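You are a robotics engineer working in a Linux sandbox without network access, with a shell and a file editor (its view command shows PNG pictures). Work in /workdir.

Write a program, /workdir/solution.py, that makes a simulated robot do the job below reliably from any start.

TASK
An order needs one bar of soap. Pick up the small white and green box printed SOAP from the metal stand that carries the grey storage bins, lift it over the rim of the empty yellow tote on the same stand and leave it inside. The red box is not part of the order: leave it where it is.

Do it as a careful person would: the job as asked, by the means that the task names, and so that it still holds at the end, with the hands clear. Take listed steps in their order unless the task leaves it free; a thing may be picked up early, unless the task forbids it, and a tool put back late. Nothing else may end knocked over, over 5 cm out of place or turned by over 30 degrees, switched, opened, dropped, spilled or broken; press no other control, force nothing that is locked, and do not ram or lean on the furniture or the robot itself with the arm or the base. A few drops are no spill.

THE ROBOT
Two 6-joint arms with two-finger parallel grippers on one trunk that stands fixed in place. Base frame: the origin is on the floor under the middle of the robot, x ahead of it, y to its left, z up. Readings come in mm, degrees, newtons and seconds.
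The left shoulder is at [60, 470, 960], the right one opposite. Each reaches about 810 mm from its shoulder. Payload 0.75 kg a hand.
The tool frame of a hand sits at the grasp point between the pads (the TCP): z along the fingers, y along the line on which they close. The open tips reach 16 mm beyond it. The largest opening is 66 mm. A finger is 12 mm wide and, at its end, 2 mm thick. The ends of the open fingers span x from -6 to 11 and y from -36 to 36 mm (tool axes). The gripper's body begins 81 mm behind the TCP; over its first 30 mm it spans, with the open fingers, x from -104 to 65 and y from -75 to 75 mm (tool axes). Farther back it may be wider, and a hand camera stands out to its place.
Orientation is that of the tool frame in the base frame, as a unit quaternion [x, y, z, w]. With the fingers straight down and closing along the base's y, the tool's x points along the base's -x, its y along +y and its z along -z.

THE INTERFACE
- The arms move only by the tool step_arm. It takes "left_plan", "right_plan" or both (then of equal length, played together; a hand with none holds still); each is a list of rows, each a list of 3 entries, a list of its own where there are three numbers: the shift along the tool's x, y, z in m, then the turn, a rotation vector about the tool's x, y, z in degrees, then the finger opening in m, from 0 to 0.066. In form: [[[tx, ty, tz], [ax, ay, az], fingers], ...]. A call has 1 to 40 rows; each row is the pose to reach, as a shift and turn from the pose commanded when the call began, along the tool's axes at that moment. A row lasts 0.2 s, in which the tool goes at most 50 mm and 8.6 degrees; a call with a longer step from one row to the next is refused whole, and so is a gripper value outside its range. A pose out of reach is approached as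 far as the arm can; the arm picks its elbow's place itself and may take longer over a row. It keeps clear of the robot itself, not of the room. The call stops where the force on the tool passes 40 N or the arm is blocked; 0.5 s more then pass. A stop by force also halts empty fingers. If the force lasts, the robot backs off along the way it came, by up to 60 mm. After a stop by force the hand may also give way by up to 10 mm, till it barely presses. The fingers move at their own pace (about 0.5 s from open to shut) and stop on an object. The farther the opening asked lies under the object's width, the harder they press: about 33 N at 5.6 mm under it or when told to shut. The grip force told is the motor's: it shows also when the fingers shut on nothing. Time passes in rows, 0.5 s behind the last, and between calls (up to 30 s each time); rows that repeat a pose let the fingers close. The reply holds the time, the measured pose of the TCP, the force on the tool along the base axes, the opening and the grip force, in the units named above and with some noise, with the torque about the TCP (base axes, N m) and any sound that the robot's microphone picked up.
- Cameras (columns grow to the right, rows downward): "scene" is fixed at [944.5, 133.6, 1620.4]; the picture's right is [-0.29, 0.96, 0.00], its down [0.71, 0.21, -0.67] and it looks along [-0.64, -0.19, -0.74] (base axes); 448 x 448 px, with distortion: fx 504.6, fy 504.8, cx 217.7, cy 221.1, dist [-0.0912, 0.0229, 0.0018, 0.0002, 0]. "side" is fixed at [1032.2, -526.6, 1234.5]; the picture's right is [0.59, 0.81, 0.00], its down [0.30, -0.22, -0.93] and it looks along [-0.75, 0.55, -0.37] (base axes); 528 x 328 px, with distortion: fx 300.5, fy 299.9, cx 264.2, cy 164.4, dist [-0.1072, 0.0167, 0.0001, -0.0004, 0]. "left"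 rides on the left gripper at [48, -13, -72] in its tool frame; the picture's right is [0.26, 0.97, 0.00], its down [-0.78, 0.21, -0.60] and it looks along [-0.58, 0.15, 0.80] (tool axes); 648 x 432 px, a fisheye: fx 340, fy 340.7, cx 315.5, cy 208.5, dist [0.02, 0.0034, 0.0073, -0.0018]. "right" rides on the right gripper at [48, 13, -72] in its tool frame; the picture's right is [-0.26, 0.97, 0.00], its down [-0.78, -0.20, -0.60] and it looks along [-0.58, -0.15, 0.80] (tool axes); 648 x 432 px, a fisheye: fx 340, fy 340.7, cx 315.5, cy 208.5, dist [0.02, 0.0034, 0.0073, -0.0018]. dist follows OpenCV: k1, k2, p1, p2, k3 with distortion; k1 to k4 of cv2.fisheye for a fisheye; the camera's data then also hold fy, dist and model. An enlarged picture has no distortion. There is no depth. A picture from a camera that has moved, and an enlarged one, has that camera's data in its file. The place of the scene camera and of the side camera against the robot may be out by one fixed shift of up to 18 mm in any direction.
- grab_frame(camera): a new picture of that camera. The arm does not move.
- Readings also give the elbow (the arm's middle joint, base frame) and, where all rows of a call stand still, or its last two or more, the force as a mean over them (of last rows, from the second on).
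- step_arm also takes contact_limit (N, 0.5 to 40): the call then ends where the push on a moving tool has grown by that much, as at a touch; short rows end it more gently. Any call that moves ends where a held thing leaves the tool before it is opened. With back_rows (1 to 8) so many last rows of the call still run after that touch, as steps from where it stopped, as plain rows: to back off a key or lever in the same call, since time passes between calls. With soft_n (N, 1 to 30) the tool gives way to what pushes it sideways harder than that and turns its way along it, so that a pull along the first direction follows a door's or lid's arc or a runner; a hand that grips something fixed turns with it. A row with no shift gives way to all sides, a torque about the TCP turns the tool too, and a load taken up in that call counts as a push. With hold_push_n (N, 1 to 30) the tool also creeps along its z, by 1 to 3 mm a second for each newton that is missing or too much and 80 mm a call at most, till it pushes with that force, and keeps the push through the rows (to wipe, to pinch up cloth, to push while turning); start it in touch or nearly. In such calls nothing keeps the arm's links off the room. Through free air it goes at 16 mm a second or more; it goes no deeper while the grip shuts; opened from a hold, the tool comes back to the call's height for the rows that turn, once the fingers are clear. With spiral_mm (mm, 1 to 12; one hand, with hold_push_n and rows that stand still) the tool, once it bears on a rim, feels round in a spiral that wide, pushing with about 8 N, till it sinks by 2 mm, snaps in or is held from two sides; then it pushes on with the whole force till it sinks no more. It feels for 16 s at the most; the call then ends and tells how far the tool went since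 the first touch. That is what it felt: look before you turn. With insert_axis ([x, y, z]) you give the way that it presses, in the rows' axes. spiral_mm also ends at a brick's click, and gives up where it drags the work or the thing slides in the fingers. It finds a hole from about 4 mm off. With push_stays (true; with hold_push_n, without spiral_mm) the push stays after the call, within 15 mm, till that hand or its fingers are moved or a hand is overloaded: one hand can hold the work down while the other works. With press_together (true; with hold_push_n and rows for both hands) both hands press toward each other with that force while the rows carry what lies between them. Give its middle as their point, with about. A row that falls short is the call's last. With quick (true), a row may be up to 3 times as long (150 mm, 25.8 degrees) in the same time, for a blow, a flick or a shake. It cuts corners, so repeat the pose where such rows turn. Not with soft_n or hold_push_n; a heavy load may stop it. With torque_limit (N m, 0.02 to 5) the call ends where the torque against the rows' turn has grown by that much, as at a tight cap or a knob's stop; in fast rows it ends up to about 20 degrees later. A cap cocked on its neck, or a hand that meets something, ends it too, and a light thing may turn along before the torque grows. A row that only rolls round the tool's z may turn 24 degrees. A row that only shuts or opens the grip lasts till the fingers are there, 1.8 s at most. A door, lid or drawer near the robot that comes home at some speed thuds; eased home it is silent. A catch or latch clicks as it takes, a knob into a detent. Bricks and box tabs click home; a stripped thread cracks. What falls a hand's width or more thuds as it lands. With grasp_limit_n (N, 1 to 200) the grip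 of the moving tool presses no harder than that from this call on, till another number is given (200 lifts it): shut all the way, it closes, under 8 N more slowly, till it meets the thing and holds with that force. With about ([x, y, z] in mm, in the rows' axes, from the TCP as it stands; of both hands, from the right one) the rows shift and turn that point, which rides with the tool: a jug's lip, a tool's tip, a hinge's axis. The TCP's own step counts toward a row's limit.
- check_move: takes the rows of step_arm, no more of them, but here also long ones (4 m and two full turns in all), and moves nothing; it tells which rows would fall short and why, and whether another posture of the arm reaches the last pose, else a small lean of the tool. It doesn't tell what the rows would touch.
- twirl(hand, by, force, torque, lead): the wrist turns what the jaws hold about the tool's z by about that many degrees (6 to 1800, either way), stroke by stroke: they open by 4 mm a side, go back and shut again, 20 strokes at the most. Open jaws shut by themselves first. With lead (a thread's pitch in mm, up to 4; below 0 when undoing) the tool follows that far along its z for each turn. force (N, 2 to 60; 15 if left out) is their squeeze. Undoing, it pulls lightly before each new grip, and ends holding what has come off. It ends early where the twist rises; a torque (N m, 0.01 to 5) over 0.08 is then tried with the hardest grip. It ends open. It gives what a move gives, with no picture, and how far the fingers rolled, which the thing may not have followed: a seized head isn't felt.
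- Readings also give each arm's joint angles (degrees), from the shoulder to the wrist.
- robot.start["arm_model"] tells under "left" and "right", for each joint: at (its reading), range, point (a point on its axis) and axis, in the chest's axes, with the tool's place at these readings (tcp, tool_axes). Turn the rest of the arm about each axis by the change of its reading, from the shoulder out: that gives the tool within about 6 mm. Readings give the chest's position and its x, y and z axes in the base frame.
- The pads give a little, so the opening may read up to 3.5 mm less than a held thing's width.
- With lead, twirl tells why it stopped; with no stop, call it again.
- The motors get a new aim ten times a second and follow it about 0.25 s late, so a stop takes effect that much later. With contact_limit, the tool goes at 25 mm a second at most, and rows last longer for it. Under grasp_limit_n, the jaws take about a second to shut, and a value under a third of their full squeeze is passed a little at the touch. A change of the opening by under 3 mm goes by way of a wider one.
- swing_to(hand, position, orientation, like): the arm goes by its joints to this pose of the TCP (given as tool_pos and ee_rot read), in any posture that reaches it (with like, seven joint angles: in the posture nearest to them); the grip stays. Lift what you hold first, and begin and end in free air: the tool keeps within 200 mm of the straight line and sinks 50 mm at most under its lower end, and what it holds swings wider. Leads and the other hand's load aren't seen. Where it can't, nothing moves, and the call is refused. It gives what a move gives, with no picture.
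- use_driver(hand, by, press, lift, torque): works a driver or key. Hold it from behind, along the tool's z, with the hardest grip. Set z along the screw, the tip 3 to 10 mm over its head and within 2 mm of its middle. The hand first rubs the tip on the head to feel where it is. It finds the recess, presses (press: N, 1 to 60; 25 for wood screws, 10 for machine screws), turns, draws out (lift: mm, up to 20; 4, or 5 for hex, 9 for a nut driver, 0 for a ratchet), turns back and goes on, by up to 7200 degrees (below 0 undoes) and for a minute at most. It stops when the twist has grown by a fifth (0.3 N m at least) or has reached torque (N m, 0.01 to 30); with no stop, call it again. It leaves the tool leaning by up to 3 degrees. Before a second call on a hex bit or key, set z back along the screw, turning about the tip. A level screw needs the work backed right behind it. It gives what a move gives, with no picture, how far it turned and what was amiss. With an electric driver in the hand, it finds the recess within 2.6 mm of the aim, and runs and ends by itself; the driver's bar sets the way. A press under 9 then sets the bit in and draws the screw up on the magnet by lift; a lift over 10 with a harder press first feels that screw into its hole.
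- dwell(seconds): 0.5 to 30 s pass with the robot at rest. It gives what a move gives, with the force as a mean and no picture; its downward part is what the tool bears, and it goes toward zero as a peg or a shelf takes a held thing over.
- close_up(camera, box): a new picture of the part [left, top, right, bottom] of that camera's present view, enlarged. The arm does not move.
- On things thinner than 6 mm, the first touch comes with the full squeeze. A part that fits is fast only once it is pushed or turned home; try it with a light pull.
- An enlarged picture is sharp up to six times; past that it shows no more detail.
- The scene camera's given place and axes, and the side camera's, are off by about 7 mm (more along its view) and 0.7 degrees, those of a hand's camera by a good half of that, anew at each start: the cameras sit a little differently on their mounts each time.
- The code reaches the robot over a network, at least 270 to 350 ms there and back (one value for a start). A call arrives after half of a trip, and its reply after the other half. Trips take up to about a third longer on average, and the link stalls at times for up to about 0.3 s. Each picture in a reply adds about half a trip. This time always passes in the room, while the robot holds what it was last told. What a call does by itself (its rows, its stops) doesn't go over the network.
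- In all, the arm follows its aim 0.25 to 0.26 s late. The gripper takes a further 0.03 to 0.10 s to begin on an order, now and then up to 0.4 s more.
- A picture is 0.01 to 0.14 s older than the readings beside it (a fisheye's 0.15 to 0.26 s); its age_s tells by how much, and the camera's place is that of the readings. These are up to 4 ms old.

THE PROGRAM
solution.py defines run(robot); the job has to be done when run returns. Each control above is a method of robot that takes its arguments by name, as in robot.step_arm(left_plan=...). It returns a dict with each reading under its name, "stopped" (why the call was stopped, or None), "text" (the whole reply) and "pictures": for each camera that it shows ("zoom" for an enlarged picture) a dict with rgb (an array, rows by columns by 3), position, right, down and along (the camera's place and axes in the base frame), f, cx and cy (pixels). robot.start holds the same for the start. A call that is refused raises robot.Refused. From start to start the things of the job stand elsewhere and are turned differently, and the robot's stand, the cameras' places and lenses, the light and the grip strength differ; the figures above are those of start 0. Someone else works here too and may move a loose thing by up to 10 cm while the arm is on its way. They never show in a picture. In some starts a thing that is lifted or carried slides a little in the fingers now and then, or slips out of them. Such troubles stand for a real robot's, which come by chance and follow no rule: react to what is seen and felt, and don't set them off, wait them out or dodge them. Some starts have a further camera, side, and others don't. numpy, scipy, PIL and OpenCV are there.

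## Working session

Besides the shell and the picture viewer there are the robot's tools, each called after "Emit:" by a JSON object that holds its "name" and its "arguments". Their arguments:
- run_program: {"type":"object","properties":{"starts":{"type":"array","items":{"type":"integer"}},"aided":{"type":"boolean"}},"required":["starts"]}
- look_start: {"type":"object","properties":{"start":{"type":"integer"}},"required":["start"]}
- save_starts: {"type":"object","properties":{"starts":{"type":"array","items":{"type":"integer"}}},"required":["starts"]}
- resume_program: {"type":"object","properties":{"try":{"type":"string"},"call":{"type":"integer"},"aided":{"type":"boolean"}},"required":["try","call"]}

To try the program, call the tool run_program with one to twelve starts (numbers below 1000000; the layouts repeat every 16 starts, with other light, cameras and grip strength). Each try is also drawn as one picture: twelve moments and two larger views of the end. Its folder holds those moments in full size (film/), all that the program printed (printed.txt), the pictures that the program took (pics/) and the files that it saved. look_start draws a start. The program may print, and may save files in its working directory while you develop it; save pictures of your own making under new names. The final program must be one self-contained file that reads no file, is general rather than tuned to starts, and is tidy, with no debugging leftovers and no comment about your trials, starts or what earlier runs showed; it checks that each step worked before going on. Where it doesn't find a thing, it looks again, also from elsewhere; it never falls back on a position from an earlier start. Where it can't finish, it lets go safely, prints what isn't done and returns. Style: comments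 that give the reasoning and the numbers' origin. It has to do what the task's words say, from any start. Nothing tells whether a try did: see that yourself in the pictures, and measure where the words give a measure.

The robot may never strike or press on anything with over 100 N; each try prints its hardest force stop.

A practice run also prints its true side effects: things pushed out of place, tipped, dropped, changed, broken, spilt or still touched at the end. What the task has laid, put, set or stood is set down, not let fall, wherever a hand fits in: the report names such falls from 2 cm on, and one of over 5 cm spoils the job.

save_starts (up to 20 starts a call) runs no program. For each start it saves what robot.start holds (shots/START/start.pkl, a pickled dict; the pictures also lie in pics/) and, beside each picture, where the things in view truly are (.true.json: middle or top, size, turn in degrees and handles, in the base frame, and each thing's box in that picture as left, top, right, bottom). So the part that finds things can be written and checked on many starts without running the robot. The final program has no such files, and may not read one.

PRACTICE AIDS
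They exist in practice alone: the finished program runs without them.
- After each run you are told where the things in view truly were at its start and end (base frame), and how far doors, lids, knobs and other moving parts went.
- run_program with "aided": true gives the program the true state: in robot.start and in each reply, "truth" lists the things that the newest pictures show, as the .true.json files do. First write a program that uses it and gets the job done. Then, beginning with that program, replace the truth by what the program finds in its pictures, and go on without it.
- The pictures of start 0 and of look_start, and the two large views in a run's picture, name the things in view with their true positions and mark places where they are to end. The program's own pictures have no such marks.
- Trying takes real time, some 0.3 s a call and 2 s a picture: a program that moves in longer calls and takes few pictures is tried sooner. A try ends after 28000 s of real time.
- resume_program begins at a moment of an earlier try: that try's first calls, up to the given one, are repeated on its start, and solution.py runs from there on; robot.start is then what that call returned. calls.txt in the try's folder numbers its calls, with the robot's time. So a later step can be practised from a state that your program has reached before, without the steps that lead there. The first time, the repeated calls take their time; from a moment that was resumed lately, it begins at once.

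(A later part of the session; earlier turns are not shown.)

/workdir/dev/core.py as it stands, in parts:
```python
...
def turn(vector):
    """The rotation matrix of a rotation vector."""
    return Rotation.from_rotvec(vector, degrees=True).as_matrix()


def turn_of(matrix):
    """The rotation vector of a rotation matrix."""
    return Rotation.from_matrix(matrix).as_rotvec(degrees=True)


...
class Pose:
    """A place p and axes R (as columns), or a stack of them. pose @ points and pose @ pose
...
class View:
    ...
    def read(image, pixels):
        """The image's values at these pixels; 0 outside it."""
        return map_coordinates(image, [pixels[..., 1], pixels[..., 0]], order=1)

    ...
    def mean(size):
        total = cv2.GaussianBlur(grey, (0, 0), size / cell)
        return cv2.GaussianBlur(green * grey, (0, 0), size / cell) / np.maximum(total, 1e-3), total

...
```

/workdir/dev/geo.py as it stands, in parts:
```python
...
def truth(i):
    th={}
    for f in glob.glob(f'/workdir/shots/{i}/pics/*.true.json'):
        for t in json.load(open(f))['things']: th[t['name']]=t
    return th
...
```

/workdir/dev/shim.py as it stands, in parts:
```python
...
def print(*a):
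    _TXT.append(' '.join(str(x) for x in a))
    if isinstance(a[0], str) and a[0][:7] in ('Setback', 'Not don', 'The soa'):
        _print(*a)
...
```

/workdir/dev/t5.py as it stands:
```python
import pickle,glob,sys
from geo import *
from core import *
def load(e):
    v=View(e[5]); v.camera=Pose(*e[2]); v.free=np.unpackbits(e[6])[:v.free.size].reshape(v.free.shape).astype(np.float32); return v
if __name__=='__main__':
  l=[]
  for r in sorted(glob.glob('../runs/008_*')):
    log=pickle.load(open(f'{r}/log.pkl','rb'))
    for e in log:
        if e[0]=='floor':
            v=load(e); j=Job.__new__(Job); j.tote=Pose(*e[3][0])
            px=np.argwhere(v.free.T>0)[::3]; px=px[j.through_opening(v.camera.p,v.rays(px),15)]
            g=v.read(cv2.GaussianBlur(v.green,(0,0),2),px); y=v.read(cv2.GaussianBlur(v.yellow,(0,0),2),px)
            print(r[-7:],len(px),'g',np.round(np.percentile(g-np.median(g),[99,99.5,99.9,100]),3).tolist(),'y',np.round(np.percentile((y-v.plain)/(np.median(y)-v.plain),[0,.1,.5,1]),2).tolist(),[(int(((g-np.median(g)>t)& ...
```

View /workdir/runs/009_start108/film.png

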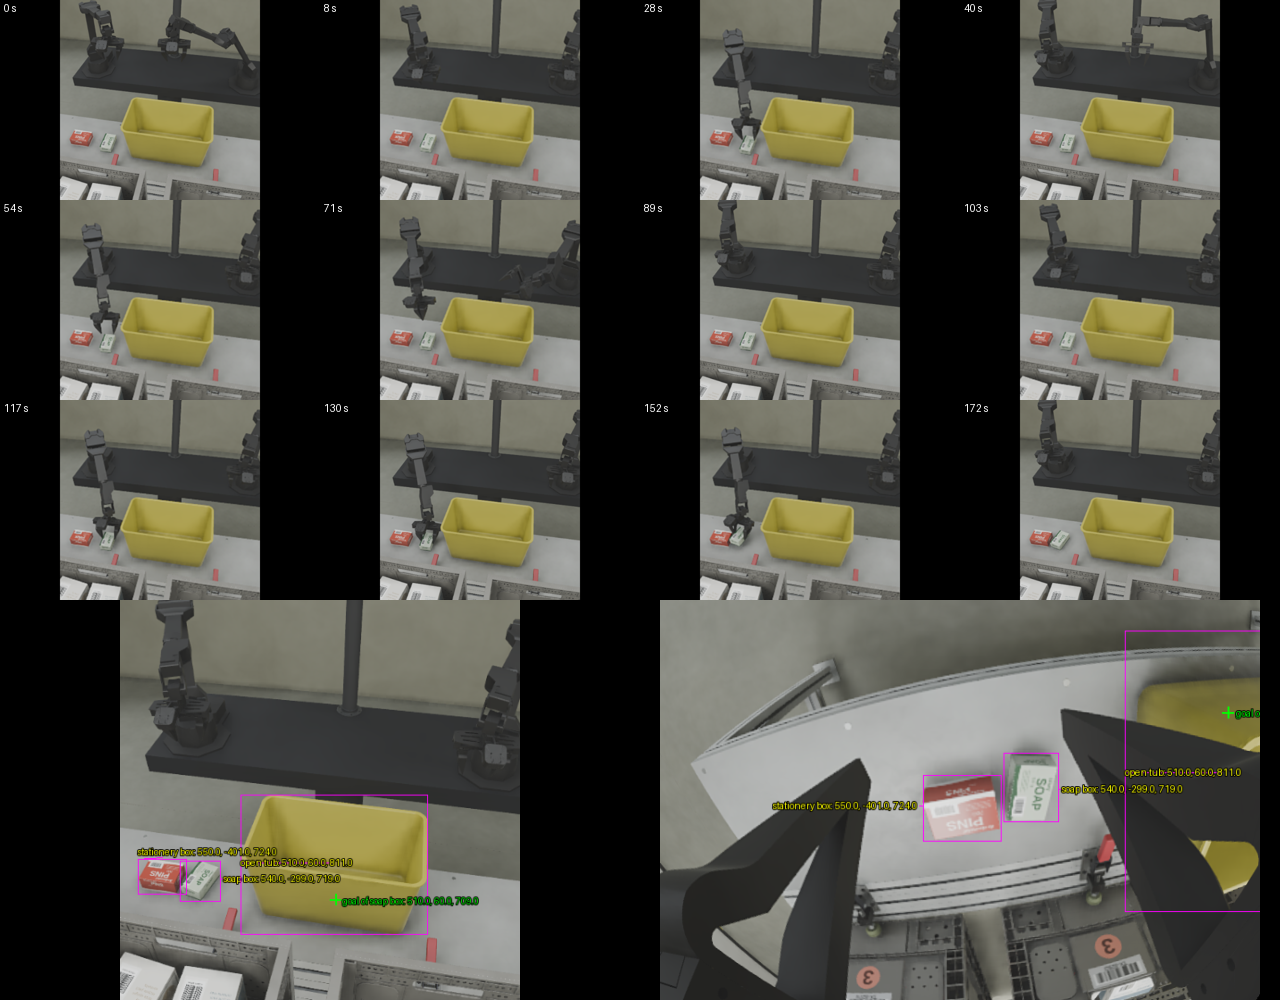

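```bash
cd /workdir/dev; cat > sm.sh <<'E'
for d in "$@"; do echo "== $d"; python3 - $d <<'P'
import sys,re
L=open(sys.argv[1]+'/notes.txt').read().split('\n'); out=[]; off=[]; sh=[]
def fl():
    global off,sh
    if off: print('   lateral',' '.join(off),'| shares',' '.join(sh))
    off=[];sh=[]
sink=[]
for l in L:
    w=l.split(' ')[0]
    if w=='off': off.append(l.split()[-2])
    elif w=='resting': sh.append(l.split()[-1])
    elif w=='offered': sh.append(re.search(r'\] (0\.\d+) \[',l).group(1))
    elif w=='sink': sink.append(l.split()[1])
    elif w=='taken': print(l,'| shares',' '.join(sh)); sh=[]
    elif w in('rim','pick','Setback:','hanging','set','sought','drag','Not') or l.startswith('in '):
        fl()
        if sink: print('   sink',sink[-4:]); sink=[]
        print(re.sub(r'\s+',' ',l)[:120])
    elif 'stopped' in l: print(re.sub(r'\s+',' ',l)[:150])
P
done
E
sh sm.sh ../runs/009_start11[3689]; cat > t7.py <<'E'
import pickle,glob,sys,re
from t5 import *
E1=[];E2=[];E0=[]
for r in sorted(glob.glob('../runs/009_*')):
    i=int(r.split('start')[1]); log=pickle.load(open(f'{r}/log.pkl','rb')); T=np.array(truth(i%16)['open tub']['centre'])-[0,0,109]
    e0,e1=[e for e in log if e[0]=='fit_rim'][:2]; s=Pose(*e0[4][0]); h=Pose(*e1[4][0]); cam=e1[2][0]
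    d=turn(turn_of(s.R@h.R.T)); c=cam+d@(h.p-cam)
    print(i,'scene',s.p-T,turn_of(s.R)[2].round(1),'hand',h.p-T,turn_of(h.R)[2].round(1),'corrected',c-T); E0.append(s.p-T);E1.append(h.p-T);E2.append(c-T)
for E in (E0,E1,E2): print(np.mean(E,0),np.std(E,0))
E
python3 t7.py
```

```text
== ../runs/009_start113
rim left [557.42 42.93 690.02] 0.81
pick [ 1.23 159.86 6.98] 31.27 0.45 1
   lateral 2.23 -0.22 1.2 -0.22 | shares 0.74 0.75 0.73 0.71 0.73
in [ 13.11 0.56 -14.37]
in [-0.89 -0.94 0.53]
taken [-0.2  0.   0.1] | shares 0.67 0.8 0.76
set down [533.24 141.98 775.81] [ 0.02 0.23 -0.4 ] 11.64 0.71 1 [533.24 141.98 887.47]
hanging [-2.55 -0.56 0.17] [2.6 5.9] 0.7
   sink ['15.21', '10.31', '10.21', '10.01']
in tote 2921
== ../runs/009_start116
rim left [507.46 66.7 692.69] 0.79
pick [-177.27 -0. 31.26] 29.13 0.59 1
   lateral 0.56 1.07 -0.95 0.44 | shares 0.75 0.72 0.72 0.7 0.7
in [ 12.66 0.49 -13.91]
in [-1.64 -1.31 -0.11]
 #26 r t=31 rows=13 [553.7, -258.7, 939.9] F [4 3 6] o 0.0 J [26 28 74 -8 63 29] stopped in row 13 (right hand): the held thing left the tool; the com
Setback: the soap slipped out of the right hand
rim left [504.43 61.72 700.95] 0.78
in tote 0
in tote 0
pick [ 0. 160. 0.] 30.03 0.62 1
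   lateral 3.08 0.14 0.75 -0.7 | shares 0.75 0.72 0.72 0.7 0.7
in [ 13.83 3.45 -13.92]
in [-1.77 -0.65 0.08]
taken [ 0.94 -0.16 -0.72] | shares 0.73 0.76 0.72
set down [504.48 140.7 786.55] [ -0.03 -0.38 -89.33] 27.03 0.31 1 [504.48 140.7 898.55]
hanging [2.02 3.14 0.3 ] [3.7 1.8] 0.76
   sink ['8.09', '4.39', '3.89', '3.29']
in tote 2515
== ../runs/009_start118
rim left [454.61 56.22 690.51] 0.77
pick [172.41 -1.33 -30.4 ] 36.01 0.93 1
   lateral 0.5 -3.05 -0.81 -1.23 1.17 | shares 0.75 0.72 0.72 0.72 0.73 0.72
in [ 12.48 -6.11 -24.99]
Setback: the fingers did not get down beside the soap
rim left [454.37 63.98 691.23] 0.77
pick [177.27 0. -31.26] 33.41 0.78 1
   lateral 0.72 -0.88 -0.83 -0.25 | shares 0.74 0.73 0.73 0.73 0.74
in [ 14.02 1.35 -13.9 ]
in [-2.48 -1.35 0.3 ]
 #57 r t=66 rows=13 [501.6, -251.3, 844.7] F [3 2 5] o 0.0 J [ 31 26 98 -17 40 39] stopped in row 9 (right hand): the held thing left the tool; the co
Setback: the soap slipped out of the right hand
rim left [455.11 64.04 691.12] 0.8
in tote 0
in tote 0
pick [ 0. 160. 0.] 32.52 0.79 1
   lateral -0.24 -3.25 0.89 -0.21 1.89 0.23 | shares 0.74 0.73 0.74 0.73 0.72 0.7 0.72
in [ 15.42 1.76 -14.12]
in [-1.08 -1.04 -1.82]
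taken [-1.19 -1.41  0.38] | shares 0.74 0.74 0.75
set down [452.91 144.42 777.56] [ -0.18 -0.21 -87.98] 27.17 0.0 1 [452.91 144.42 888.43]
hanging [ 0.93 2.04 -0.4 ] [2.3 1.6] 0.72
   sink ['15.97', '10.27', '9.87', '8.87']
in tote 2427
== ../runs/009_start119
rim left [403.31 103.67 692.64] 0.8
sought [ 0.21 0.49 -0.06] 0.5 0.5
pick [ 0. 160. 0.] 22.92 0.74 1
   lateral -1.4 -0.01 0.54 0.68 | shares 0.74 0.72 0.7 0.72 0.71
in [ 12.25 0.79 -15.28]
in [ 0.15 -0.31 1.02]
taken [-2.52 -3.57 -1.73] | shares 0.65 0.7 0.75
set down [402.13 85.02 776.81] [ 0.48 -0.17 -89.64] 25.47 0.0 1 [402.13 85.02 890.55]
hanging [ 2.94 -0.01 1. ] [3.1 1.3] 0.73
   sink ['14.25', '9.45', '9.25', '8.85']
in tote 2594
108 scene [ 1.5 -9.1 32.4] 0.0 hand [ -9.8 -16.9  -3.7] -1.7 corrected [-10.3  -8.3  -3.7]
111 scene [-11.6  -2.2   9.2] 0.5 hand [ -5.6   5.5 -10.5] -1.1 corrected [ -3.1  11.9 -10.5]
112 scene [-14.   -3.4  -0.2] 0.1 hand [ 4.8 18.9 -1.2] 3.1 corrected [ 6.3  2.6 -1.2]
113 scene [ -3.3 -20.9  10.9] -0.1 hand [ -2.6 -17.1 -12. ] -0.4 corrected [ -2.7 -15.4 -12. ]
114 scene [ 6.6 -1.6  1.3] -0.5 hand [-3.   3.9 -9.9] 1.1 corrected [-2.5 -4.2 -9.9]
115 scene [ -3.7 -19.3   5.8] 0.7 hand [  3.8   1.8 -10.6] 2.6 corrected [  4.8  -8.1 -10.6]
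116 scene [ 2.4 -9.5 10.3] -0.1 hand [-2.5  6.7 -9.3] 0.5 corrected [-2.2  3.7 -9.3]
117 scene [-21.2 -14.1  20.1] -0.4 hand [ -1.3   1.  -12.6] -0.3 corrected [ -1.4   0.5 -12.6]
118 scene [-1.7  7.7  6.4] -0.2 hand [ -5.4  -3.8 -11.5] 2.3 corrected [ -7.9 -13.9 -11.5]
119 scene [-34.6 -18.4  28.1] 0.6 hand [-6.7 -6.3 -9.4] 0.4 corrected [-6.7 -5.1 -9.4]
[-8.  -9.1 12.4] [11.9  8.8 10.4]
[-2.8 -0.6 -9.1] [ 4.3 10.4  3.5]
[-2.6 -3.6 -9.1] [4.9 8.  3.5]
```

```bash
cd /workdir/dev; ls -la; cat mk.sh; wc -l p1_vision.py p2_arm.py p3_job.py shim.py; cat p1_vision.py
```

```text
total 16552
drwxr-xr-x 2 agent agent    4096 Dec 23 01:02 .
drwxr-xr-x 7 agent agent    4096 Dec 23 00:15 ..
-rw-r--r-- 1 agent agent     453 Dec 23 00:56 a.txt
-rw-r--r-- 1 agent agent    2527 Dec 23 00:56 b.txt
-rw-r--r-- 1 agent agent    1844 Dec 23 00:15 base.py
-rw-r--r-- 1 agent agent   53658 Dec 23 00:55 core.py
-rw-r--r-- 1 agent agent    2142 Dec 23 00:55 fake.py
-rw-r--r-- 1 agent agent    3493 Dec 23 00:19 fing.pkl
-rw-r--r-- 1 agent agent    3972 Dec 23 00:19 fing.py
-rw-r--r-- 1 agent agent    1836 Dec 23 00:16 geo.py
-rw-r--r-- 1 agent agent 3561319 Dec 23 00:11 m_left.png
-rw-r--r-- 1 agent agent 3640769 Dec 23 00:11 m_right.png
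-rw-r--r-- 1 agent agent 4378577 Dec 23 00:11 m_scene.png
-rw-r--r-- 1 agent agent 3634167 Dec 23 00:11 m_side.png
-rw-r--r-- 1 agent agent     102 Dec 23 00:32 mk.sh
-rw-r--r-- 1 agent agent   18634 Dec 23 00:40 p1_old.py
-rw-r--r-- 1 agent agent   20545 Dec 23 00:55 p1_vision.py
-rw-r--r-- 1 agent agent    6875 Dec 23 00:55 p2_arm.py
-rw-r--r-- 1 agent agent    6352 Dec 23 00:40 p2_old.py
-rw-r--r-- 1 agent agent   26238 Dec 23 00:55 p3_job.py
-rw-r--r-- 1 agent agent   18312 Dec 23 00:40 p3_old.py
-rw-r--r-- 1 agent agent    2936 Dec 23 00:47 shim.py
-rw-r--r-- 1 agent agent    1317 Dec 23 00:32 show.py
-rw-r--r-- 1 agent agent     844 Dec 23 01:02 sm.sh
-rw-r--r-- 1 agent agent    1148 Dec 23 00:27 t1.py
-rw-r--r-- 1 agent agent     570 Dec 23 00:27 t2.py
-rw-r--r-- 1 agent agent    1286 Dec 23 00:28 t3.py
-rw-r--r-- 1 agent agent     620 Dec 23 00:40 t4.py
-rw-r--r-- 1 agent agent     938 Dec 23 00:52 t5.py
-rw-r--r-- 1 agent agent    1118 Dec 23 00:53 t6.py
-rw-r--r-- 1 agent agent     599 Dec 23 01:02 t7.py
-rw-r--r-- 1 agent agent    2196 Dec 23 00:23 tote0.py
-rw-r--r-- 1 agent agent 1474385 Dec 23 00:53 v.png
cd /workdir/dev; cat p1_vision.py p2_arm.py p3_job.py > core.py; cat core.py shim.py > ../solution.py
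  442 p1_vision.py
  131 p2_arm.py
  495 p3_job.py
   67 shim.py
 1135 total
import itertools
from contextlib import suppress

import cv2
import numpy as np
from scipy.ndimage import gaussian_filter1d, map_coordinates, maximum_filter1d
from scipy.optimize import least_squares
from scipy.spatial.distance import cdist
from scipy.spatial.transform import Rotation

# Lengths are in mm, angles in degrees, places in the base frame unless said otherwise.

# The things, by their measured sizes.
SOAP = np.array([95.0, 60.0, 35.0])      # length, width, thickness: the box's own x, y, z
TOTE_HEIGHT = 218.0
TOTE_RIM = np.array([121.0, 206.0])      # half sizes, outside, at the rim ...
TOTE_FOOT = np.array([90.0, 172.0])      # ... and at the foot
TOTE_CORNER = 28.0                       # radius of its corners
TOTE_WALL = 11.0                         # the rim is this wide
TOTE_FLOOR = 4.0                         # the floor is this thick

# The hands.
OPEN = 66.0
TIP = 16.0                               # the fingertips reach this far beyond the TCP
# A finger's outline as its hand's camera sees it (tool axes, y counted outward from the
# pad): down the flank next to the camera, along the tip, up the far flank.
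FINGER = np.array([[[14.7, 14.6, -14.0], [8.6, 2.0, TIP]],
                   [[8.6, 0.0, TIP], [-1.2, 0.0, TIP]],
                   [[-1.2, 0.0, TIP], [-11.5, 2.6, -14.0]]])

# A fit counts from this share of its outline on: chance edges in clutter give up to a half.
SURE = 0.56

UP = np.array([0.0, 0.0, 1.0])


class Trouble(Exception):
    """A step did not work; the message says which."""


# ---------------------------------------------------------------------------- geometry

def turn(vector):
    """The rotation matrix of a rotation vector."""
    return Rotation.from_rotvec(vector, degrees=True).as_matrix()


def turn_of(matrix):
    """The rotation vector of a rotation matrix."""
    return Rotation.from_matrix(matrix).as_rotvec(degrees=True)


def unit(vector):
    return vector / (np.linalg.norm(vector, axis=-1, keepdims=True) + 1e-12)


class Pose:
    """A place p and axes R (as columns), or a stack of them. pose @ points and pose @ pose
    carry those out of its frame."""

    def __init__(self, p, R=np.eye(3)):
        self.p, self.R = np.array(p, float), np.array(R, float)

    @staticmethod
    def stack(poses):
        return Pose([pose.p for pose in poses], [pose.R for pose in poses])

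    def __getitem__(self, index):
        return Pose(self.p[index], self.R[index])

    def __matmul__(self, other):
        if isinstance(other, Pose):
            return Pose(self @ other.p, self.R @ other.R)
        return np.einsum("...ij,...j->...i", self.R, other) + self.p

    def inverse(self):
        return Pose(-self.p @ self.R, self.R.T)

    def shifted(self, shift):
        return Pose(self.p + shift, self.R)

    def backed(self, distance, way=UP):
        """A tool pose drawn back along its fingers, or along this way (tool axes)."""
        return self.shifted(-distance * (self.R @ way))

    def turned(self, vector):
        return Pose(self.p, turn(vector) @ self.R)

    def apart(self, other):
        """Distance and angle to another pose."""
        cosine = ((self.R * other.R).sum((-1, -2)) - 1) / 2
        return np.linalg.norm(other.p - self.p, axis=-1), np.degrees(np.arccos(cosine.clip(-1, 1)))

    def way_to(self, other, step, angle):
        """Poses along the straight way to another, at most this far apart."""
        count = int(max(np.array(self.apart(other)) / (step, angle))) + 1
        shift, rotation = other.p - self.p, turn_of(other.R @ self.R.T)
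        return [self.shifted(shift * k / count).turned(rotation * k / count)
                for k in range(1, count + 1)]


def tool_axes(fingers, closing):
    """The axes of a tool whose fingers point and close along these directions."""
    return np.array([np.cross(closing, fingers), closing, fingers], float).T


def upright_axis(soap):
    """Which of the box's axes is nearest to vertical, and that axis pointing up."""
    index = np.abs(soap.R[2]).argmax()
    return index, soap.R[:, index] * np.sign(soap.R[2, index])


def turn_between(a, b):
    """The shortest rotation vector that takes the direction a to b."""
    return unit(np.cross(a, b)) * np.degrees(np.arccos(np.clip(a @ b, -1, 1)))


def grid(*ranges):
    return np.array(list(itertools.product(*ranges)), float)


SOAP_HULL = grid((-0.5, 0, 0.5), (-0.5, 0, 0.5), (-0.5, 0.5)) * SOAP


def tote_wall_distance(points):
    """Level distance of points (tote's frame, origin under its middle) from the outer face
    of the sloping wall; negative inside."""
    share = np.clip(points[..., 2:] / TOTE_HEIGHT, 0, 1)
    beyond = np.abs(points[..., :2]) - (TOTE_FOOT + share * (TOTE_RIM - TOTE_FOOT)) + TOTE_CORNER
    return (np.linalg.norm(np.maximum(beyond, 0), axis=-1)
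            + np.minimum(beyond.max(-1), 0) - TOTE_CORNER)


def finger_outline(opening):
    """The edges of both fingers (tool axes), each run with the finger on the same side."""
    one = FINGER + [0, opening / 2, 0]
    return np.concatenate([one, one[:, ::-1] * [1, -1, 1]])


# ---------------------------------------------------------------------------- pictures

class View:
    """A picture with its camera. Colours are kept as logarithms of ratios, so that
    neither brightness nor a colour cast changes the step across an edge."""

    def __init__(self, picture):
        axes = np.array([picture["right"], picture["down"], picture["along"]]).T
        self.camera = Pose(picture["position"], Rotation.from_matrix(axes).as_matrix())
        self.focal = np.array([picture["f"], picture.get("fy", picture["f"])])
        self.centre = np.array([picture["cx"], picture["cy"]])
        self.fisheye = picture.get("model") == "fisheye"
        self.dist = np.array(picture.get("dist", np.zeros(5)), float)
        self.rgb = np.asarray(picture["rgb"])
        logs = np.log(cv2.GaussianBlur(self.rgb.astype(np.float32), (0, 0), 0.8) + 12)
        red, green, blue = np.moveaxis(logs, 2, 0)
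        self.light = logs.mean(2)
        self.green = green - red
        self.yellow = np.minimum(red, green) - blue
        self.plain = np.percentile(self.yellow, 20)         # what grey reads under this light
        self.grey = np.median(self.green[self.yellow < self.plain + 0.15])
        self.free = np.ones(self.light.shape, np.float32)   # 0 where a finger hides the view

    def project(self, points):
        x, y, z = np.moveaxis(self.camera.inverse() @ points, -1, 0)
        if self.fisheye:
            off_axis = np.hypot(x, y) + 1e-9
            angle = np.minimum(np.arctan2(off_axis, z), 1.5)
            scale = angle * np.polyval([*self.dist[::-1], 1], angle ** 2) / off_axis
            a, b = x * scale, y * scale
        else:
            k1, k2, p1, p2, k3 = self.dist
            a, b = (np.clip(c / np.maximum(z, 1), -1.3, 1.3) for c in (x, y))
            r2 = a * a + b * b
            gain = np.polyval([k3, k2, k1, 1], r2)
            a, b = (a * gain + 2 * p1 * a * b + p2 * (r2 + 2 * a * a),
                    b * gain + 2 * p2 * a * b + p1 * (r2 + 2 * b * b))
        return np.stack([a, b], -1) * self.focal + self.centre

    def rays(self, pixels):
        flat = ((np.asarray(pixels, float) - self.centre) / self.focal).reshape(-1, 1, 2)
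        undo = cv2.fisheye.undistortPoints if self.fisheye else cv2.undistortPoints
        flat = undo(flat, np.eye(3), self.dist)[:, 0]
        return unit(np.c_[flat, np.ones(len(flat))]) @ self.camera.R.T

    @staticmethod
    def read(image, pixels):
        """The image's values at these pixels; 0 outside it."""
        return map_coordinates(image, [pixels[..., 1], pixels[..., 0]], order=1)

    def silhouette(self, soap):
        """An image that is 1 where the box would show at this pose."""
        mask = np.zeros_like(self.free)
        return cv2.fillConvexPoly(mask, cv2.convexHull(np.int32(self.project(soap @ SOAP_HULL))), 1)

    def hide_fingers(self, tool, opening):
        """Mark the wedges that the fingers cover, their flanks drawn on to the gripper."""
        for finger in np.split(finger_outline(opening), 2):
            near, far = sorted(finger[[0, 2]], key=lambda edge: -edge[:, 0].sum())
            flanks = [edge[np.argsort(-edge[:, 2])] for edge in (near, far)]
            near, far = (np.linspace(tip, tip + 2.6 * (root - tip), 8) for tip, root in flanks)
            wedge = np.int32(self.project(tool @ np.concatenate([near[::-1], far])))
            cv2.fillPoly(self.free, [wedge], 0)
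            cv2.polylines(self.free, [wedge], True, 0, 9)


def cut_up(edges, length):
    """Cut edges into pieces of about this length, six points on each."""
    pieces = []
    for start, end in edges:
        count = max(1, round(np.linalg.norm(end - start) / length))
        pieces += np.split(np.linspace(start, end, 6 * count + 2)[1:-1], count)
    return np.array(pieces)


def fit_edges(view, outline, spread, strength):
    """Fit a model's edges to a picture.

    outline(x, at) gives the pieces of edge that show at the parameters `at`, placed for the
    parameters x; spread says how far from 0 each parameter is likely to be. Across each piece
    the likely edges are listed by strength(pixels, normals). Many starting guesses then settle
    on the nearest of them, and the guess that explains most wins, so print and shadows do not
    trap the fit. Returns the parameters and the share of the visible outline that was found.
    """
    random = np.random.default_rng(0)
    spread = np.asarray(spread, float)
    best, share = np.zeros(len(spread)), 0.0
    for width, sharp in ((1.0, 2.5), (0.4, 1.5), (0.1, 1.0)):
        pixels = view.project(outline(best, best))
        along = unit(pixels[:, -1] - pixels[:, 0])
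        normals = np.c_[-along[:, 1], along[:, 0]]
        slopes = np.stack([((view.project(outline(best + step, best)) - pixels).mean(1)
                            * normals).sum(1) for step in np.diag(spread) / 100], 1) * 100
        reach = np.clip(2.5 * width * np.linalg.norm(slopes, axis=1).max(), 6, 70)
        offsets = np.arange(-reach, reach, 0.5)
        across = pixels[:, None] + offsets[:, None, None] * normals[:, None, None]
        free = view.read(view.free, across).min(2) > 0.99
        # Leave out what lies within 2.5 px of a finger or of the picture's border.
        free &= np.roll(free, 5, 1) & np.roll(free, -5, 1)
        profile = strength(across)
        peaks = (profile > np.roll(profile, 1, 1)) & (profile >= np.roll(profile, -1, 1)) & free
        peaks[:, [0, -1]] = False
        strongest = np.argsort(-profile * peaks, 1)[:, :12]
        places = offsets[strongest]
        weights = np.take_along_axis(profile * peaks, strongest, 1).clip(0)
        weights = weights / (weights + 1)

        # Guesses are counted in spreads from `best`; `home` is where the parameters are 0.
        home = -best / spread
        guesses = random.normal(size=(400 if width > 0.2 else 40, len(spread))) * width
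        guesses[0] = 0
        for blur in np.geomspace(max(2.5, reach / 8), sharp, 10):
            miss = places - (guesses @ slopes.T)[..., None]
            pull = weights * np.exp(-0.5 * (miss / blur) ** 2)
            nearest = pull.argmax(2)[..., None]
            miss, pull = (np.take_along_axis(a, nearest, 2)[..., 0] for a in (miss, pull))
            stiffness = np.einsum("gs,si,sj->gij", pull, slopes, slopes) / blur ** 2
            force = (pull * miss) @ slopes / blur ** 2 + (home - guesses)
            guesses += np.linalg.solve(stiffness + np.eye(len(spread)), force[..., None])[..., 0]
        winner = np.argmax(pull.sum(1) - 0.15 * ((guesses - home) ** 2).sum(1))
        best = best + guesses[winner] * spread
        visible = free[:, len(offsets) // 2].sum()
        share = pull[winner].sum() / max(visible, len(pixels) / 2)
    return best, share


def step_across(view, image, across):
    """How fast an image changes across each piece of edge, per pixel, as a mean along it."""
    return 2 * gaussian_filter1d(view.read(image, across).mean(2), 1.2, axis=1, order=1)


def fit_fingers(view, tool, opening):
    """Where a hand's camera really sits, judged by the fingers that it sees: the pose that
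    corrects the given one (camera's axes), and the share of the fingers' outline found."""
    pieces = tool @ cut_up(finger_outline(opening), 6)

    def correction(x):
        return Pose(x[:3], turn(x[3:]))

    def outline(x, at):
        return view.camera @ correction(x).inverse() @ view.camera.inverse() @ pieces

    def dark_inside(across):
        # The fingers are the darkest thing about, which rules out the edges of things behind them.
        light = view.read(view.light, across).mean(2)
        inside = np.roll(light, 8, 1) - np.median(light[:, 0])
        return step_across(view, view.light, across) / 0.04 * np.exp(-(inside.clip(0) / 0.5) ** 2)

    x, share = fit_edges(view, outline, [4, 4, 4, 0.4, 0.4, 0.4], dark_inside)   # as specified
    return correction(x), share


def soap_edges(soap, eye):
    """The edges of the faces that turn toward the eye (box's frame)."""
    eye = soap.inverse() @ eye
    edges = {}
    for axis, side in itertools.product(range(3), (-1, 1)):
        middle = np.eye(3)[axis] * side * SOAP / 2
        if unit(eye - middle)[axis] * side > 0.06:     # a face seen edge-on shows no far edge
            a, b = np.delete(np.diag(SOAP / 2), axis, 0)
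            for centre, half in ((a, b), (-a, b), (b, a), (-b, a)):
                edges[tuple(middle + centre)] = (middle + centre - half, middle + centre + half)
    return list(edges.values())


def fit_soap(view, guess, shift, angle):
    """Fit the box near a guess, good to about this shift and these angles (base axes).
    Returns its pose and the share of its outline that was found."""
    def placed(x):
        return guess.shifted(x[:3]).turned(x[3:])

    def outline(x, at):
        return placed(x) @ cut_up(soap_edges(placed(at), view.camera.p), 15)

    def contrast(across):
        # In glare the box is as light as the stand, in shade as grey: either step counts.
        return np.hypot(step_across(view, view.light, across) / 0.02,
                        step_across(view, view.green, across) / 0.006)

    x, share = fit_edges(view, outline, np.r_[np.ones(3) * shift, np.ones(3) * angle], contrast)
    return placed(x), share


def greenest_near(view, guess, reach):
    """Slide the box's silhouette over the picture by up to this many mm. Returns the pose at
    which it is greenest against its surroundings, and by how much."""
    inside = view.silhouette(guess)
    around = cv2.dilate(inside, np.ones((25, 25))) - inside
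    if not inside.any():
        return guess, 0.0
    # Yellow and red things count for little, or the grey beside them would seem green.
    green = np.clip(view.green - view.grey, -0.02, 0.12) * view.free
    distance = np.linalg.norm(guess.p - view.camera.p)
    steps = np.linspace(-reach, reach, 2 * (reach // 2) + 1) / distance * view.focal[0]
    shifts = grid(steps, steps)
    inner, outer = (view.read(green, pixels[::len(pixels) // 300 + 1] + shifts[:, None]).mean(1)
                    for pixels in (np.argwhere(mask.T) for mask in (inside, around)))
    best = np.argmax(inner - outer)
    ray = view.rays(view.project(guess.p) + shifts[best])[0]
    return Pose(view.camera.p + distance * ray, guess.R), inner[best] - outer[best]


def seek_soap(view, guess, shift, angle):
    """As fit_soap, but also from the greenest place nearby. For views of the whole box."""
    fits = [fit_soap(view, start, shift, angle) for start in (guess, greenest_near(view, guess, 40)[0])]
    return max(fits, key=lambda fit: fit[1])


def green_spots(view, height):
    """Places at this height that are greener than all round them over about the box's size,
    with their contrast, best first. Nothing else on the stand is green."""
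    cell = 5.0
    x, y = np.meshgrid(np.arange(200, 900, cell), np.arange(-900, 900, cell), indexing="ij")
    places = np.stack([x, y, np.full_like(x, height)], -1)
    pixels = view.project(places)
    free = view.read(view.free, pixels) > 0.99
    green = view.read(view.green, pixels)
    # Red and yellow things would make the grey beside them seem green, so they are left out.
    yellow = view.read(view.yellow, pixels)
    grey = free & (green > np.median(green[free]) - 0.06) & (yellow < np.median(yellow[free]) + 0.2)
    grey = np.float32(grey)

    def mean(size):
        total = cv2.GaussianBlur(grey, (0, 0), size / cell)
        return cv2.GaussianBlur(green * grey, (0, 0), size / cell) / np.maximum(total, 1e-3), total

    (inner, seen), (outer, _) = mean(22), mean(70)
    contrast = (inner - outer) * seen
    peaks = (contrast == cv2.dilate(contrast, np.ones((21, 21)))) & (contrast > 0.006)
    return sorted(zip(places[peaks], contrast[peaks]), key=lambda spot: -spot[1])


def find_resting_soap(view, place, stand):
    """The box near this place on a surface of this height, on whichever face it rests."""
    fits = []
    for upright in (2, 1, 0):
        axes = np.roll(np.eye(3), upright + 1, 1)
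        ray = place - view.camera.p
        middle = view.camera.p + ray * (stand + SOAP[upright] / 2 - view.camera.p[2]) / ray[2]
        for yaw in range(0, 180, 20):
            guess = Pose(middle, turn(yaw * UP) @ axes)
            fits.append(fit_soap(view, guess, 12, [2.5, 2.5, 8]))
    return max(fits, key=lambda fit: fit[1])


def fit_rim(view, guess, shift, tilt):
    """Fit the tote (origin under its middle) by both edges of its rim. The guess is good to
    about this shift, the camera's axes to about this tilt. Returns the pose and the share of
    the rim that was found."""
    edges = []
    for inset in (0, TOTE_WALL):
        corners = [np.r_[(TOTE_RIM - TOTE_CORNER) * signs, TOTE_HEIGHT]
                   for signs in ((1, 1), (-1, 1), (-1, -1), (1, -1))]
        for a, b in zip(corners, np.roll(corners, -1, 0)):
            outward = np.cross(unit(b - a), UP) * (TOTE_CORNER - inset)
            edges.append((a + outward, b + outward))
    pieces = cut_up(edges, 30)

    def placed(x):
        return guess.shifted(x[:3]).turned(x[3] * UP)

    def outline(x, at):
        return (placed(x) @ pieces - view.camera.p) @ turn(x[4:]) + view.camera.p

    def contrast(across):
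        # Only an edge with yellow on one side of it or the other can be the rim's.
        yellow = maximum_filter1d(view.read(view.yellow, across).mean(2), 21) - view.plain
        return np.clip(yellow / 0.15 - 1, 0, 1) * np.hypot(
            step_across(view, view.light, across) / 0.03,
            step_across(view, view.yellow, across) / 0.02)

    x, share = fit_edges(view, outline, np.r_[np.ones(3) * shift, 4, [tilt + 0.01] * 3], contrast)
    return placed(x), share


def find_tote(view):
    """The tote as the largest yellow patch of a view, with no guess; None if it isn't there."""
    patch = np.uint8((view.yellow - view.plain > 0.33) & (view.green > -0.3))
    patch = cv2.morphologyEx(patch, cv2.MORPH_OPEN, np.ones((7, 7)))     # drops fence posts
    patch = cv2.morphologyEx(patch, cv2.MORPH_CLOSE, np.ones((13, 13)))  # bridges a glaring rim
    borders, _ = cv2.findContours(patch, cv2.RETR_EXTERNAL, cv2.CHAIN_APPROX_NONE)
    border = max(borders, key=cv2.contourArea, default=None)
    if border is None or cv2.contourArea(border) < 2000:
        return None
    rays = view.rays(border[::len(border) // 120 + 1, 0])
    heights = np.linspace(0, TOTE_HEIGHT, 12)

    def misses(x):
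        # A ray along the outline just grazes the tote: its least distance from the wall is 0.
        into = Pose(x[:3], turn(x[3] * UP)).inverse()
        eye, ray = into @ view.camera.p, rays @ into.R.T
        run = (heights - eye[2]) / np.minimum(ray[:, 2:], -0.02)
        return tote_wall_distance(eye + run[..., None] * ray[:, None]).min(1)

    # The patch's angular size gives a first distance: its outline lies some 190 mm from its middle.
    middle = unit(rays.mean(0))
    place = view.camera.p + middle * 190 / np.linalg.norm(rays - middle, axis=1).mean()
    guesses = [np.r_[place - UP * TOTE_HEIGHT / 2, yaw] for yaw in (0, 60, 120)]
    fit = min((least_squares(misses, x, bounds=(x - 200, x + 200), loss="soft_l1", f_scale=3,
                             max_nfev=60) for x in guesses), key=lambda fit: fit.cost)
    if np.median(np.abs(fit.fun)) > 8:
        return None
    return Pose(fit.x[:3], turn(((fit.x[3] + 90) % 180 - 90) * UP))
```

```bash
cd /workdir/dev; cat p2_arm.py; cat shim.py
```

```text
# ---------------------------------------------------------------------------- the arms

# Points on the hand's hull (tool axes): the open fingers, the gripper's body with its
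# cameras as the one block that is specified, and the wrist behind it.
FINGER_HULL = np.concatenate([grid((-6, 11), (-36, 36), (TIP,)), grid((-12, 15), (-48, 48), (-14,)),
                              grid((-18, 20), (-62, 62), (-48,))])
BODY_HULL = np.concatenate([grid(np.linspace(-104, 65, 6), np.linspace(-75, 75, 5), (-81, -111)),
                            grid((-70, -20, 35), (-35, 35), (-145,)),
                            grid((-35, 35), (-35, 35), (-180, -215))])
HAND_HULL = np.concatenate([FINGER_HULL, BODY_HULL])
FOREARM_RADIUS = 35.0
CAMERA = np.array([48.0, 0.0, -72.0])    # the hand camera's place (tool axes), roughly
DOWNWARD = tool_axes(-UP, [0, 1, 0])     # fingers straight down, the camera toward the robot


class Arm:
    """One arm with its hand and camera."""

    def __init__(self, robot, side):
        self.robot, self.side = robot, side
        start = robot.start
        model = start["arm_model"][side]
        chest = Pose(start["chest position"], np.transpose(start["chest axes"]))
        self.shoulder, elbow, wrist = chest @ np.array(model["point"])[[1, 3, 5]]
        self.upper = np.linalg.norm(elbow - self.shoulder)
        self.fore = np.linalg.norm(wrist - elbow)
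        self.hand = np.linalg.norm(chest @ np.array(model["tcp"]) - wrist)
        self.tilt = np.eye(3)            # turns the read axes into the true ones, as far as seen
        self.mount = Pose(np.zeros(3))   # the same for the camera on its mount
        self.calibrated = False          # whether that has been seen
        self.grip = OPEN                 # the opening asked for
        self.held = None                 # the box's pose in the tool's frame while it is held
        self.take(start)
        self.aim = self.read             # the pose last commanded, from which rows count

    def take(self, reply):
        self.read = Pose(reply[self.side + "_tool_pos"],
                         Rotation.from_quat(reply[self.side + "_ee_rot"]).as_matrix())
        self.opening = reply[self.side + "_opening"]

    @property
    def pose(self):
        return Pose(self.read.p, self.tilt @ self.read.R)

    def posture(self, poses):
        """For a stack of tool poses: the elbow's places, the wrist's two rolls, and the strain,
        which is 0 in an easy posture and 1 just short of a joint's limit or of full stretch."""
        fingers = poses.R[..., 2]
        out = poses.p - self.hand * fingers - self.shoulder
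        reach = np.linalg.norm(out, axis=-1)
        ahead = unit(out * [1, 1, 0])
        aside = np.cross(UP, ahead)
        rise = np.arcsin(out[..., 2] / reach) + np.arccos(np.clip(
            (self.upper ** 2 + reach ** 2 - self.fore ** 2) / (2 * self.upper * reach), -1, 1))
        elbow = self.upper * (np.cos(rise)[..., None] * ahead + np.sin(rise)[..., None] * UP)
        forearm = unit(out - elbow)
        hinge = unit(np.cross(forearm, fingers))

        def angle(a, b, about):
            return np.degrees(np.arctan2((np.cross(a, b) * about).sum(-1), (a * b).sum(-1)))

        bend = angle(forearm, fingers, hinge)
        rolls = np.stack([angle(aside, hinge, forearm), angle(hinge, poses.R[..., 1], fingers)], -1)
        # The joints' ranges: the upper arm sinks to 9 degrees over level, the wrist bends by 126
        # and rolls by 175. A nearly straight wrist would have to spin to follow a path.
        strain = np.max([(reach - (self.upper + self.fore - 72)) / 60, (300 - reach) / 80,
                         (27 - np.degrees(rise)) / 15, (bend - 100) / 20, (45 - bend) / 30,
                         (np.abs(rolls).max(-1) - 100) / 65, np.zeros_like(reach)], 0)
        return elbow + self.shoulder, rolls, strain

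    def step(self, aims):
        """Command these poses, a row each. Returns why the arm was stopped, or None."""
        for first in range(0, len(aims), 40):
            batch = aims[first:first + 40]
            rows = [[(move.p / 1000).tolist(), turn_of(move.R).tolist(), self.grip / 1000]
                    for move in (self.aim.inverse() @ aim for aim in batch)]
            reply = self.robot.step_arm(**{self.side + "_plan": rows})
            self.take(reply)
            self.aim = self.read if reply["stopped"] else batch[-1]
            if self.held is not None and self.opening < SOAP.min() - 12:
                self.held = None
                raise Trouble("the soap slipped out of the %s hand" % self.side)
            if reply["stopped"]:
                return reply["stopped"]
        return None

    def move(self, goal):
        """Command the way that is still missing to a goal. Friction in the joints makes the
        hand stop short after a change of direction, so this never overshoots by much."""
        aim = self.aim.shifted(goal.p - self.read.p).turned(
            turn_of(self.tilt.T @ goal.R @ self.read.R.T))
        step, angle = (35, 7) if self.held is None else (22, 5)    # gently with the load
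        return self.step(self.aim.way_to(aim, step, angle))

    def reach(self, goal, within=10):
        """Go to a goal through free air, and make up for what friction leaves over."""
        stops = 0
        for _ in range(4):
            # Friction alone can set off a stop on force; a second one means an obstacle.
            stops += self.move(goal) is not None
            distance, angle = self.pose.apart(goal)
            if distance < within and angle < 3:
                return
            if stops == 2:
                raise Trouble("something is in the %s arm's way" % self.side)
        if distance > within + 15:
            raise Trouble("the %s arm falls %.0f mm short" % (self.side, distance))

        self.grip = opening
        self.step([self.aim] * 3)

    def close_on(self, soap, width):
        """Grip the box, which is this wide between the pads; they give by up to 3.5 mm."""
        self.set_grip(0)
        if not width - 6 < self.opening < width + 4:
            raise Trouble("the %s hand did not close on the soap" % self.side)
        self.held = self.pose.inverse() @ soap

    def look(self):
        """A new picture from this hand, its camera put where it truly is."""
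        view = View(self.robot.grab_frame(camera=self.side)["pictures"][self.side])
        if not self.calibrated and self.grip == OPEN:
            mount, share = fit_fingers(view, self.read, self.opening)
            if share > SURE + 0.12:      # a wrong mount would spoil every grip, so ask for more
                self.mount, self.calibrated = mount, True
        view.camera = self.pose @ self.read.inverse() @ view.camera @ self.mount
        view.hide_fingers(self.pose, self.opening)
        return view


# ---- development shim
import pickle
np.set_printoptions(precision=2, suppress=True, linewidth=170)
_LOG = []
_TXT = []
_print = print
def print(*a):
    _TXT.append(' '.join(str(x) for x in a))
    if isinstance(a[0], str) and a[0][:7] in ('Setback', 'Not don', 'The soa'):
        _print(*a)
def keep(name, view, *a):
    _LOG.append((name, id(view), (view.camera.p, view.camera.R), [(x.p, x.R) if isinstance(x, Pose) else x for x in a], None, view.picture, np.packbits(view.free > 0)))
def note(*a):
    print(*[round(float(x), 2) if isinstance(x, (float, np.floating)) else (np.round(x, 1) if isinstance(x, tuple) else x) for x in a])
def _wrap(name):
    f = globals()[name]
    def g(view, *a, **k):
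        out = f(view, *a, **k)
        if not _QUIET:
            _LOG.append((name, id(view), (view.camera.p, view.camera.R), [(x.p, x.R) if isinstance(x, Pose) else x for x in a],
                         None if out is None else [(x.p, x.R) if isinstance(x, Pose) else x for x in (out if isinstance(out, tuple) else [out])], view.picture, np.packbits(view.free > 0)))
        return out
    globals()[name] = g
_QUIET = []
for _n in ('fit_soap', 'fit_rim', 'fit_fingers'):
    _wrap(_n)
_frs = find_resting_soap
def find_resting_soap(*a, **k):
    _QUIET.append(1)
    try:
        out = _frs(*a, **k)
    finally:
        _QUIET.pop()
    v = a[0]
    _LOG.append(('fit_soap', id(v), (v.camera.p, v.camera.R), [(a[1], np.eye(3))], [(out[0].p, out[0].R), out[1]], v.picture, np.packbits(v.free > 0)))
    return out
_vi = View.__init__
def _init(self, picture):
    _vi(self, picture); self.picture = dict(picture)
View.__init__ = _init
class _Robot:
    def __init__(s, r):
        s._r = r; s.start = r.start; s.Refused = r.Refused; s.n = 0
    def __getattr__(s, name):
        def f(**k):
            rep = getattr(s._r, name)(**k); s.n += 1
            if name == 'step_arm':
                for h in ('left', 'right'):
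                    if h + '_plan' in k:
                        print('  #%d %s t=%.0f rows=%d' % (s.n, h[0], rep['time'], len(k[h + '_plan'])), rep[h + '_tool_pos'], 'F', np.round(rep[h + '_force']).astype(int), 'o', rep[h + '_opening'], 'J', np.round(np.delete(rep[h + '_joint angles'], 2)).astype(int), rep['stopped'] or '', rep.get('sound', '') or '')
            if rep.get('truth'):
                for t in rep['truth']:
                    if t['name'] in ('soap box', 'open tub') and _SEEN.get(t['name']) != (t['centre'], t['yaw'], t['tilt']):
                        _SEEN[t['name']] = (t['centre'], t['yaw'], t['tilt']); print('      TRUE', t['name'], t['centre'], t['yaw'], t['tilt'], t['foot_top_z'])
            return rep
        return f
_SEEN = {}
_run = run
def run(robot):
    _LOG.clear(); _SEEN.clear(); _TXT.clear()
    try:
        _run(_Robot(robot))
    finally:
        open('notes.txt', 'w').write('\n'.join(_TXT) + '\n')
        pickle.dump(_LOG, open('log.pkl', 'wb'))
```

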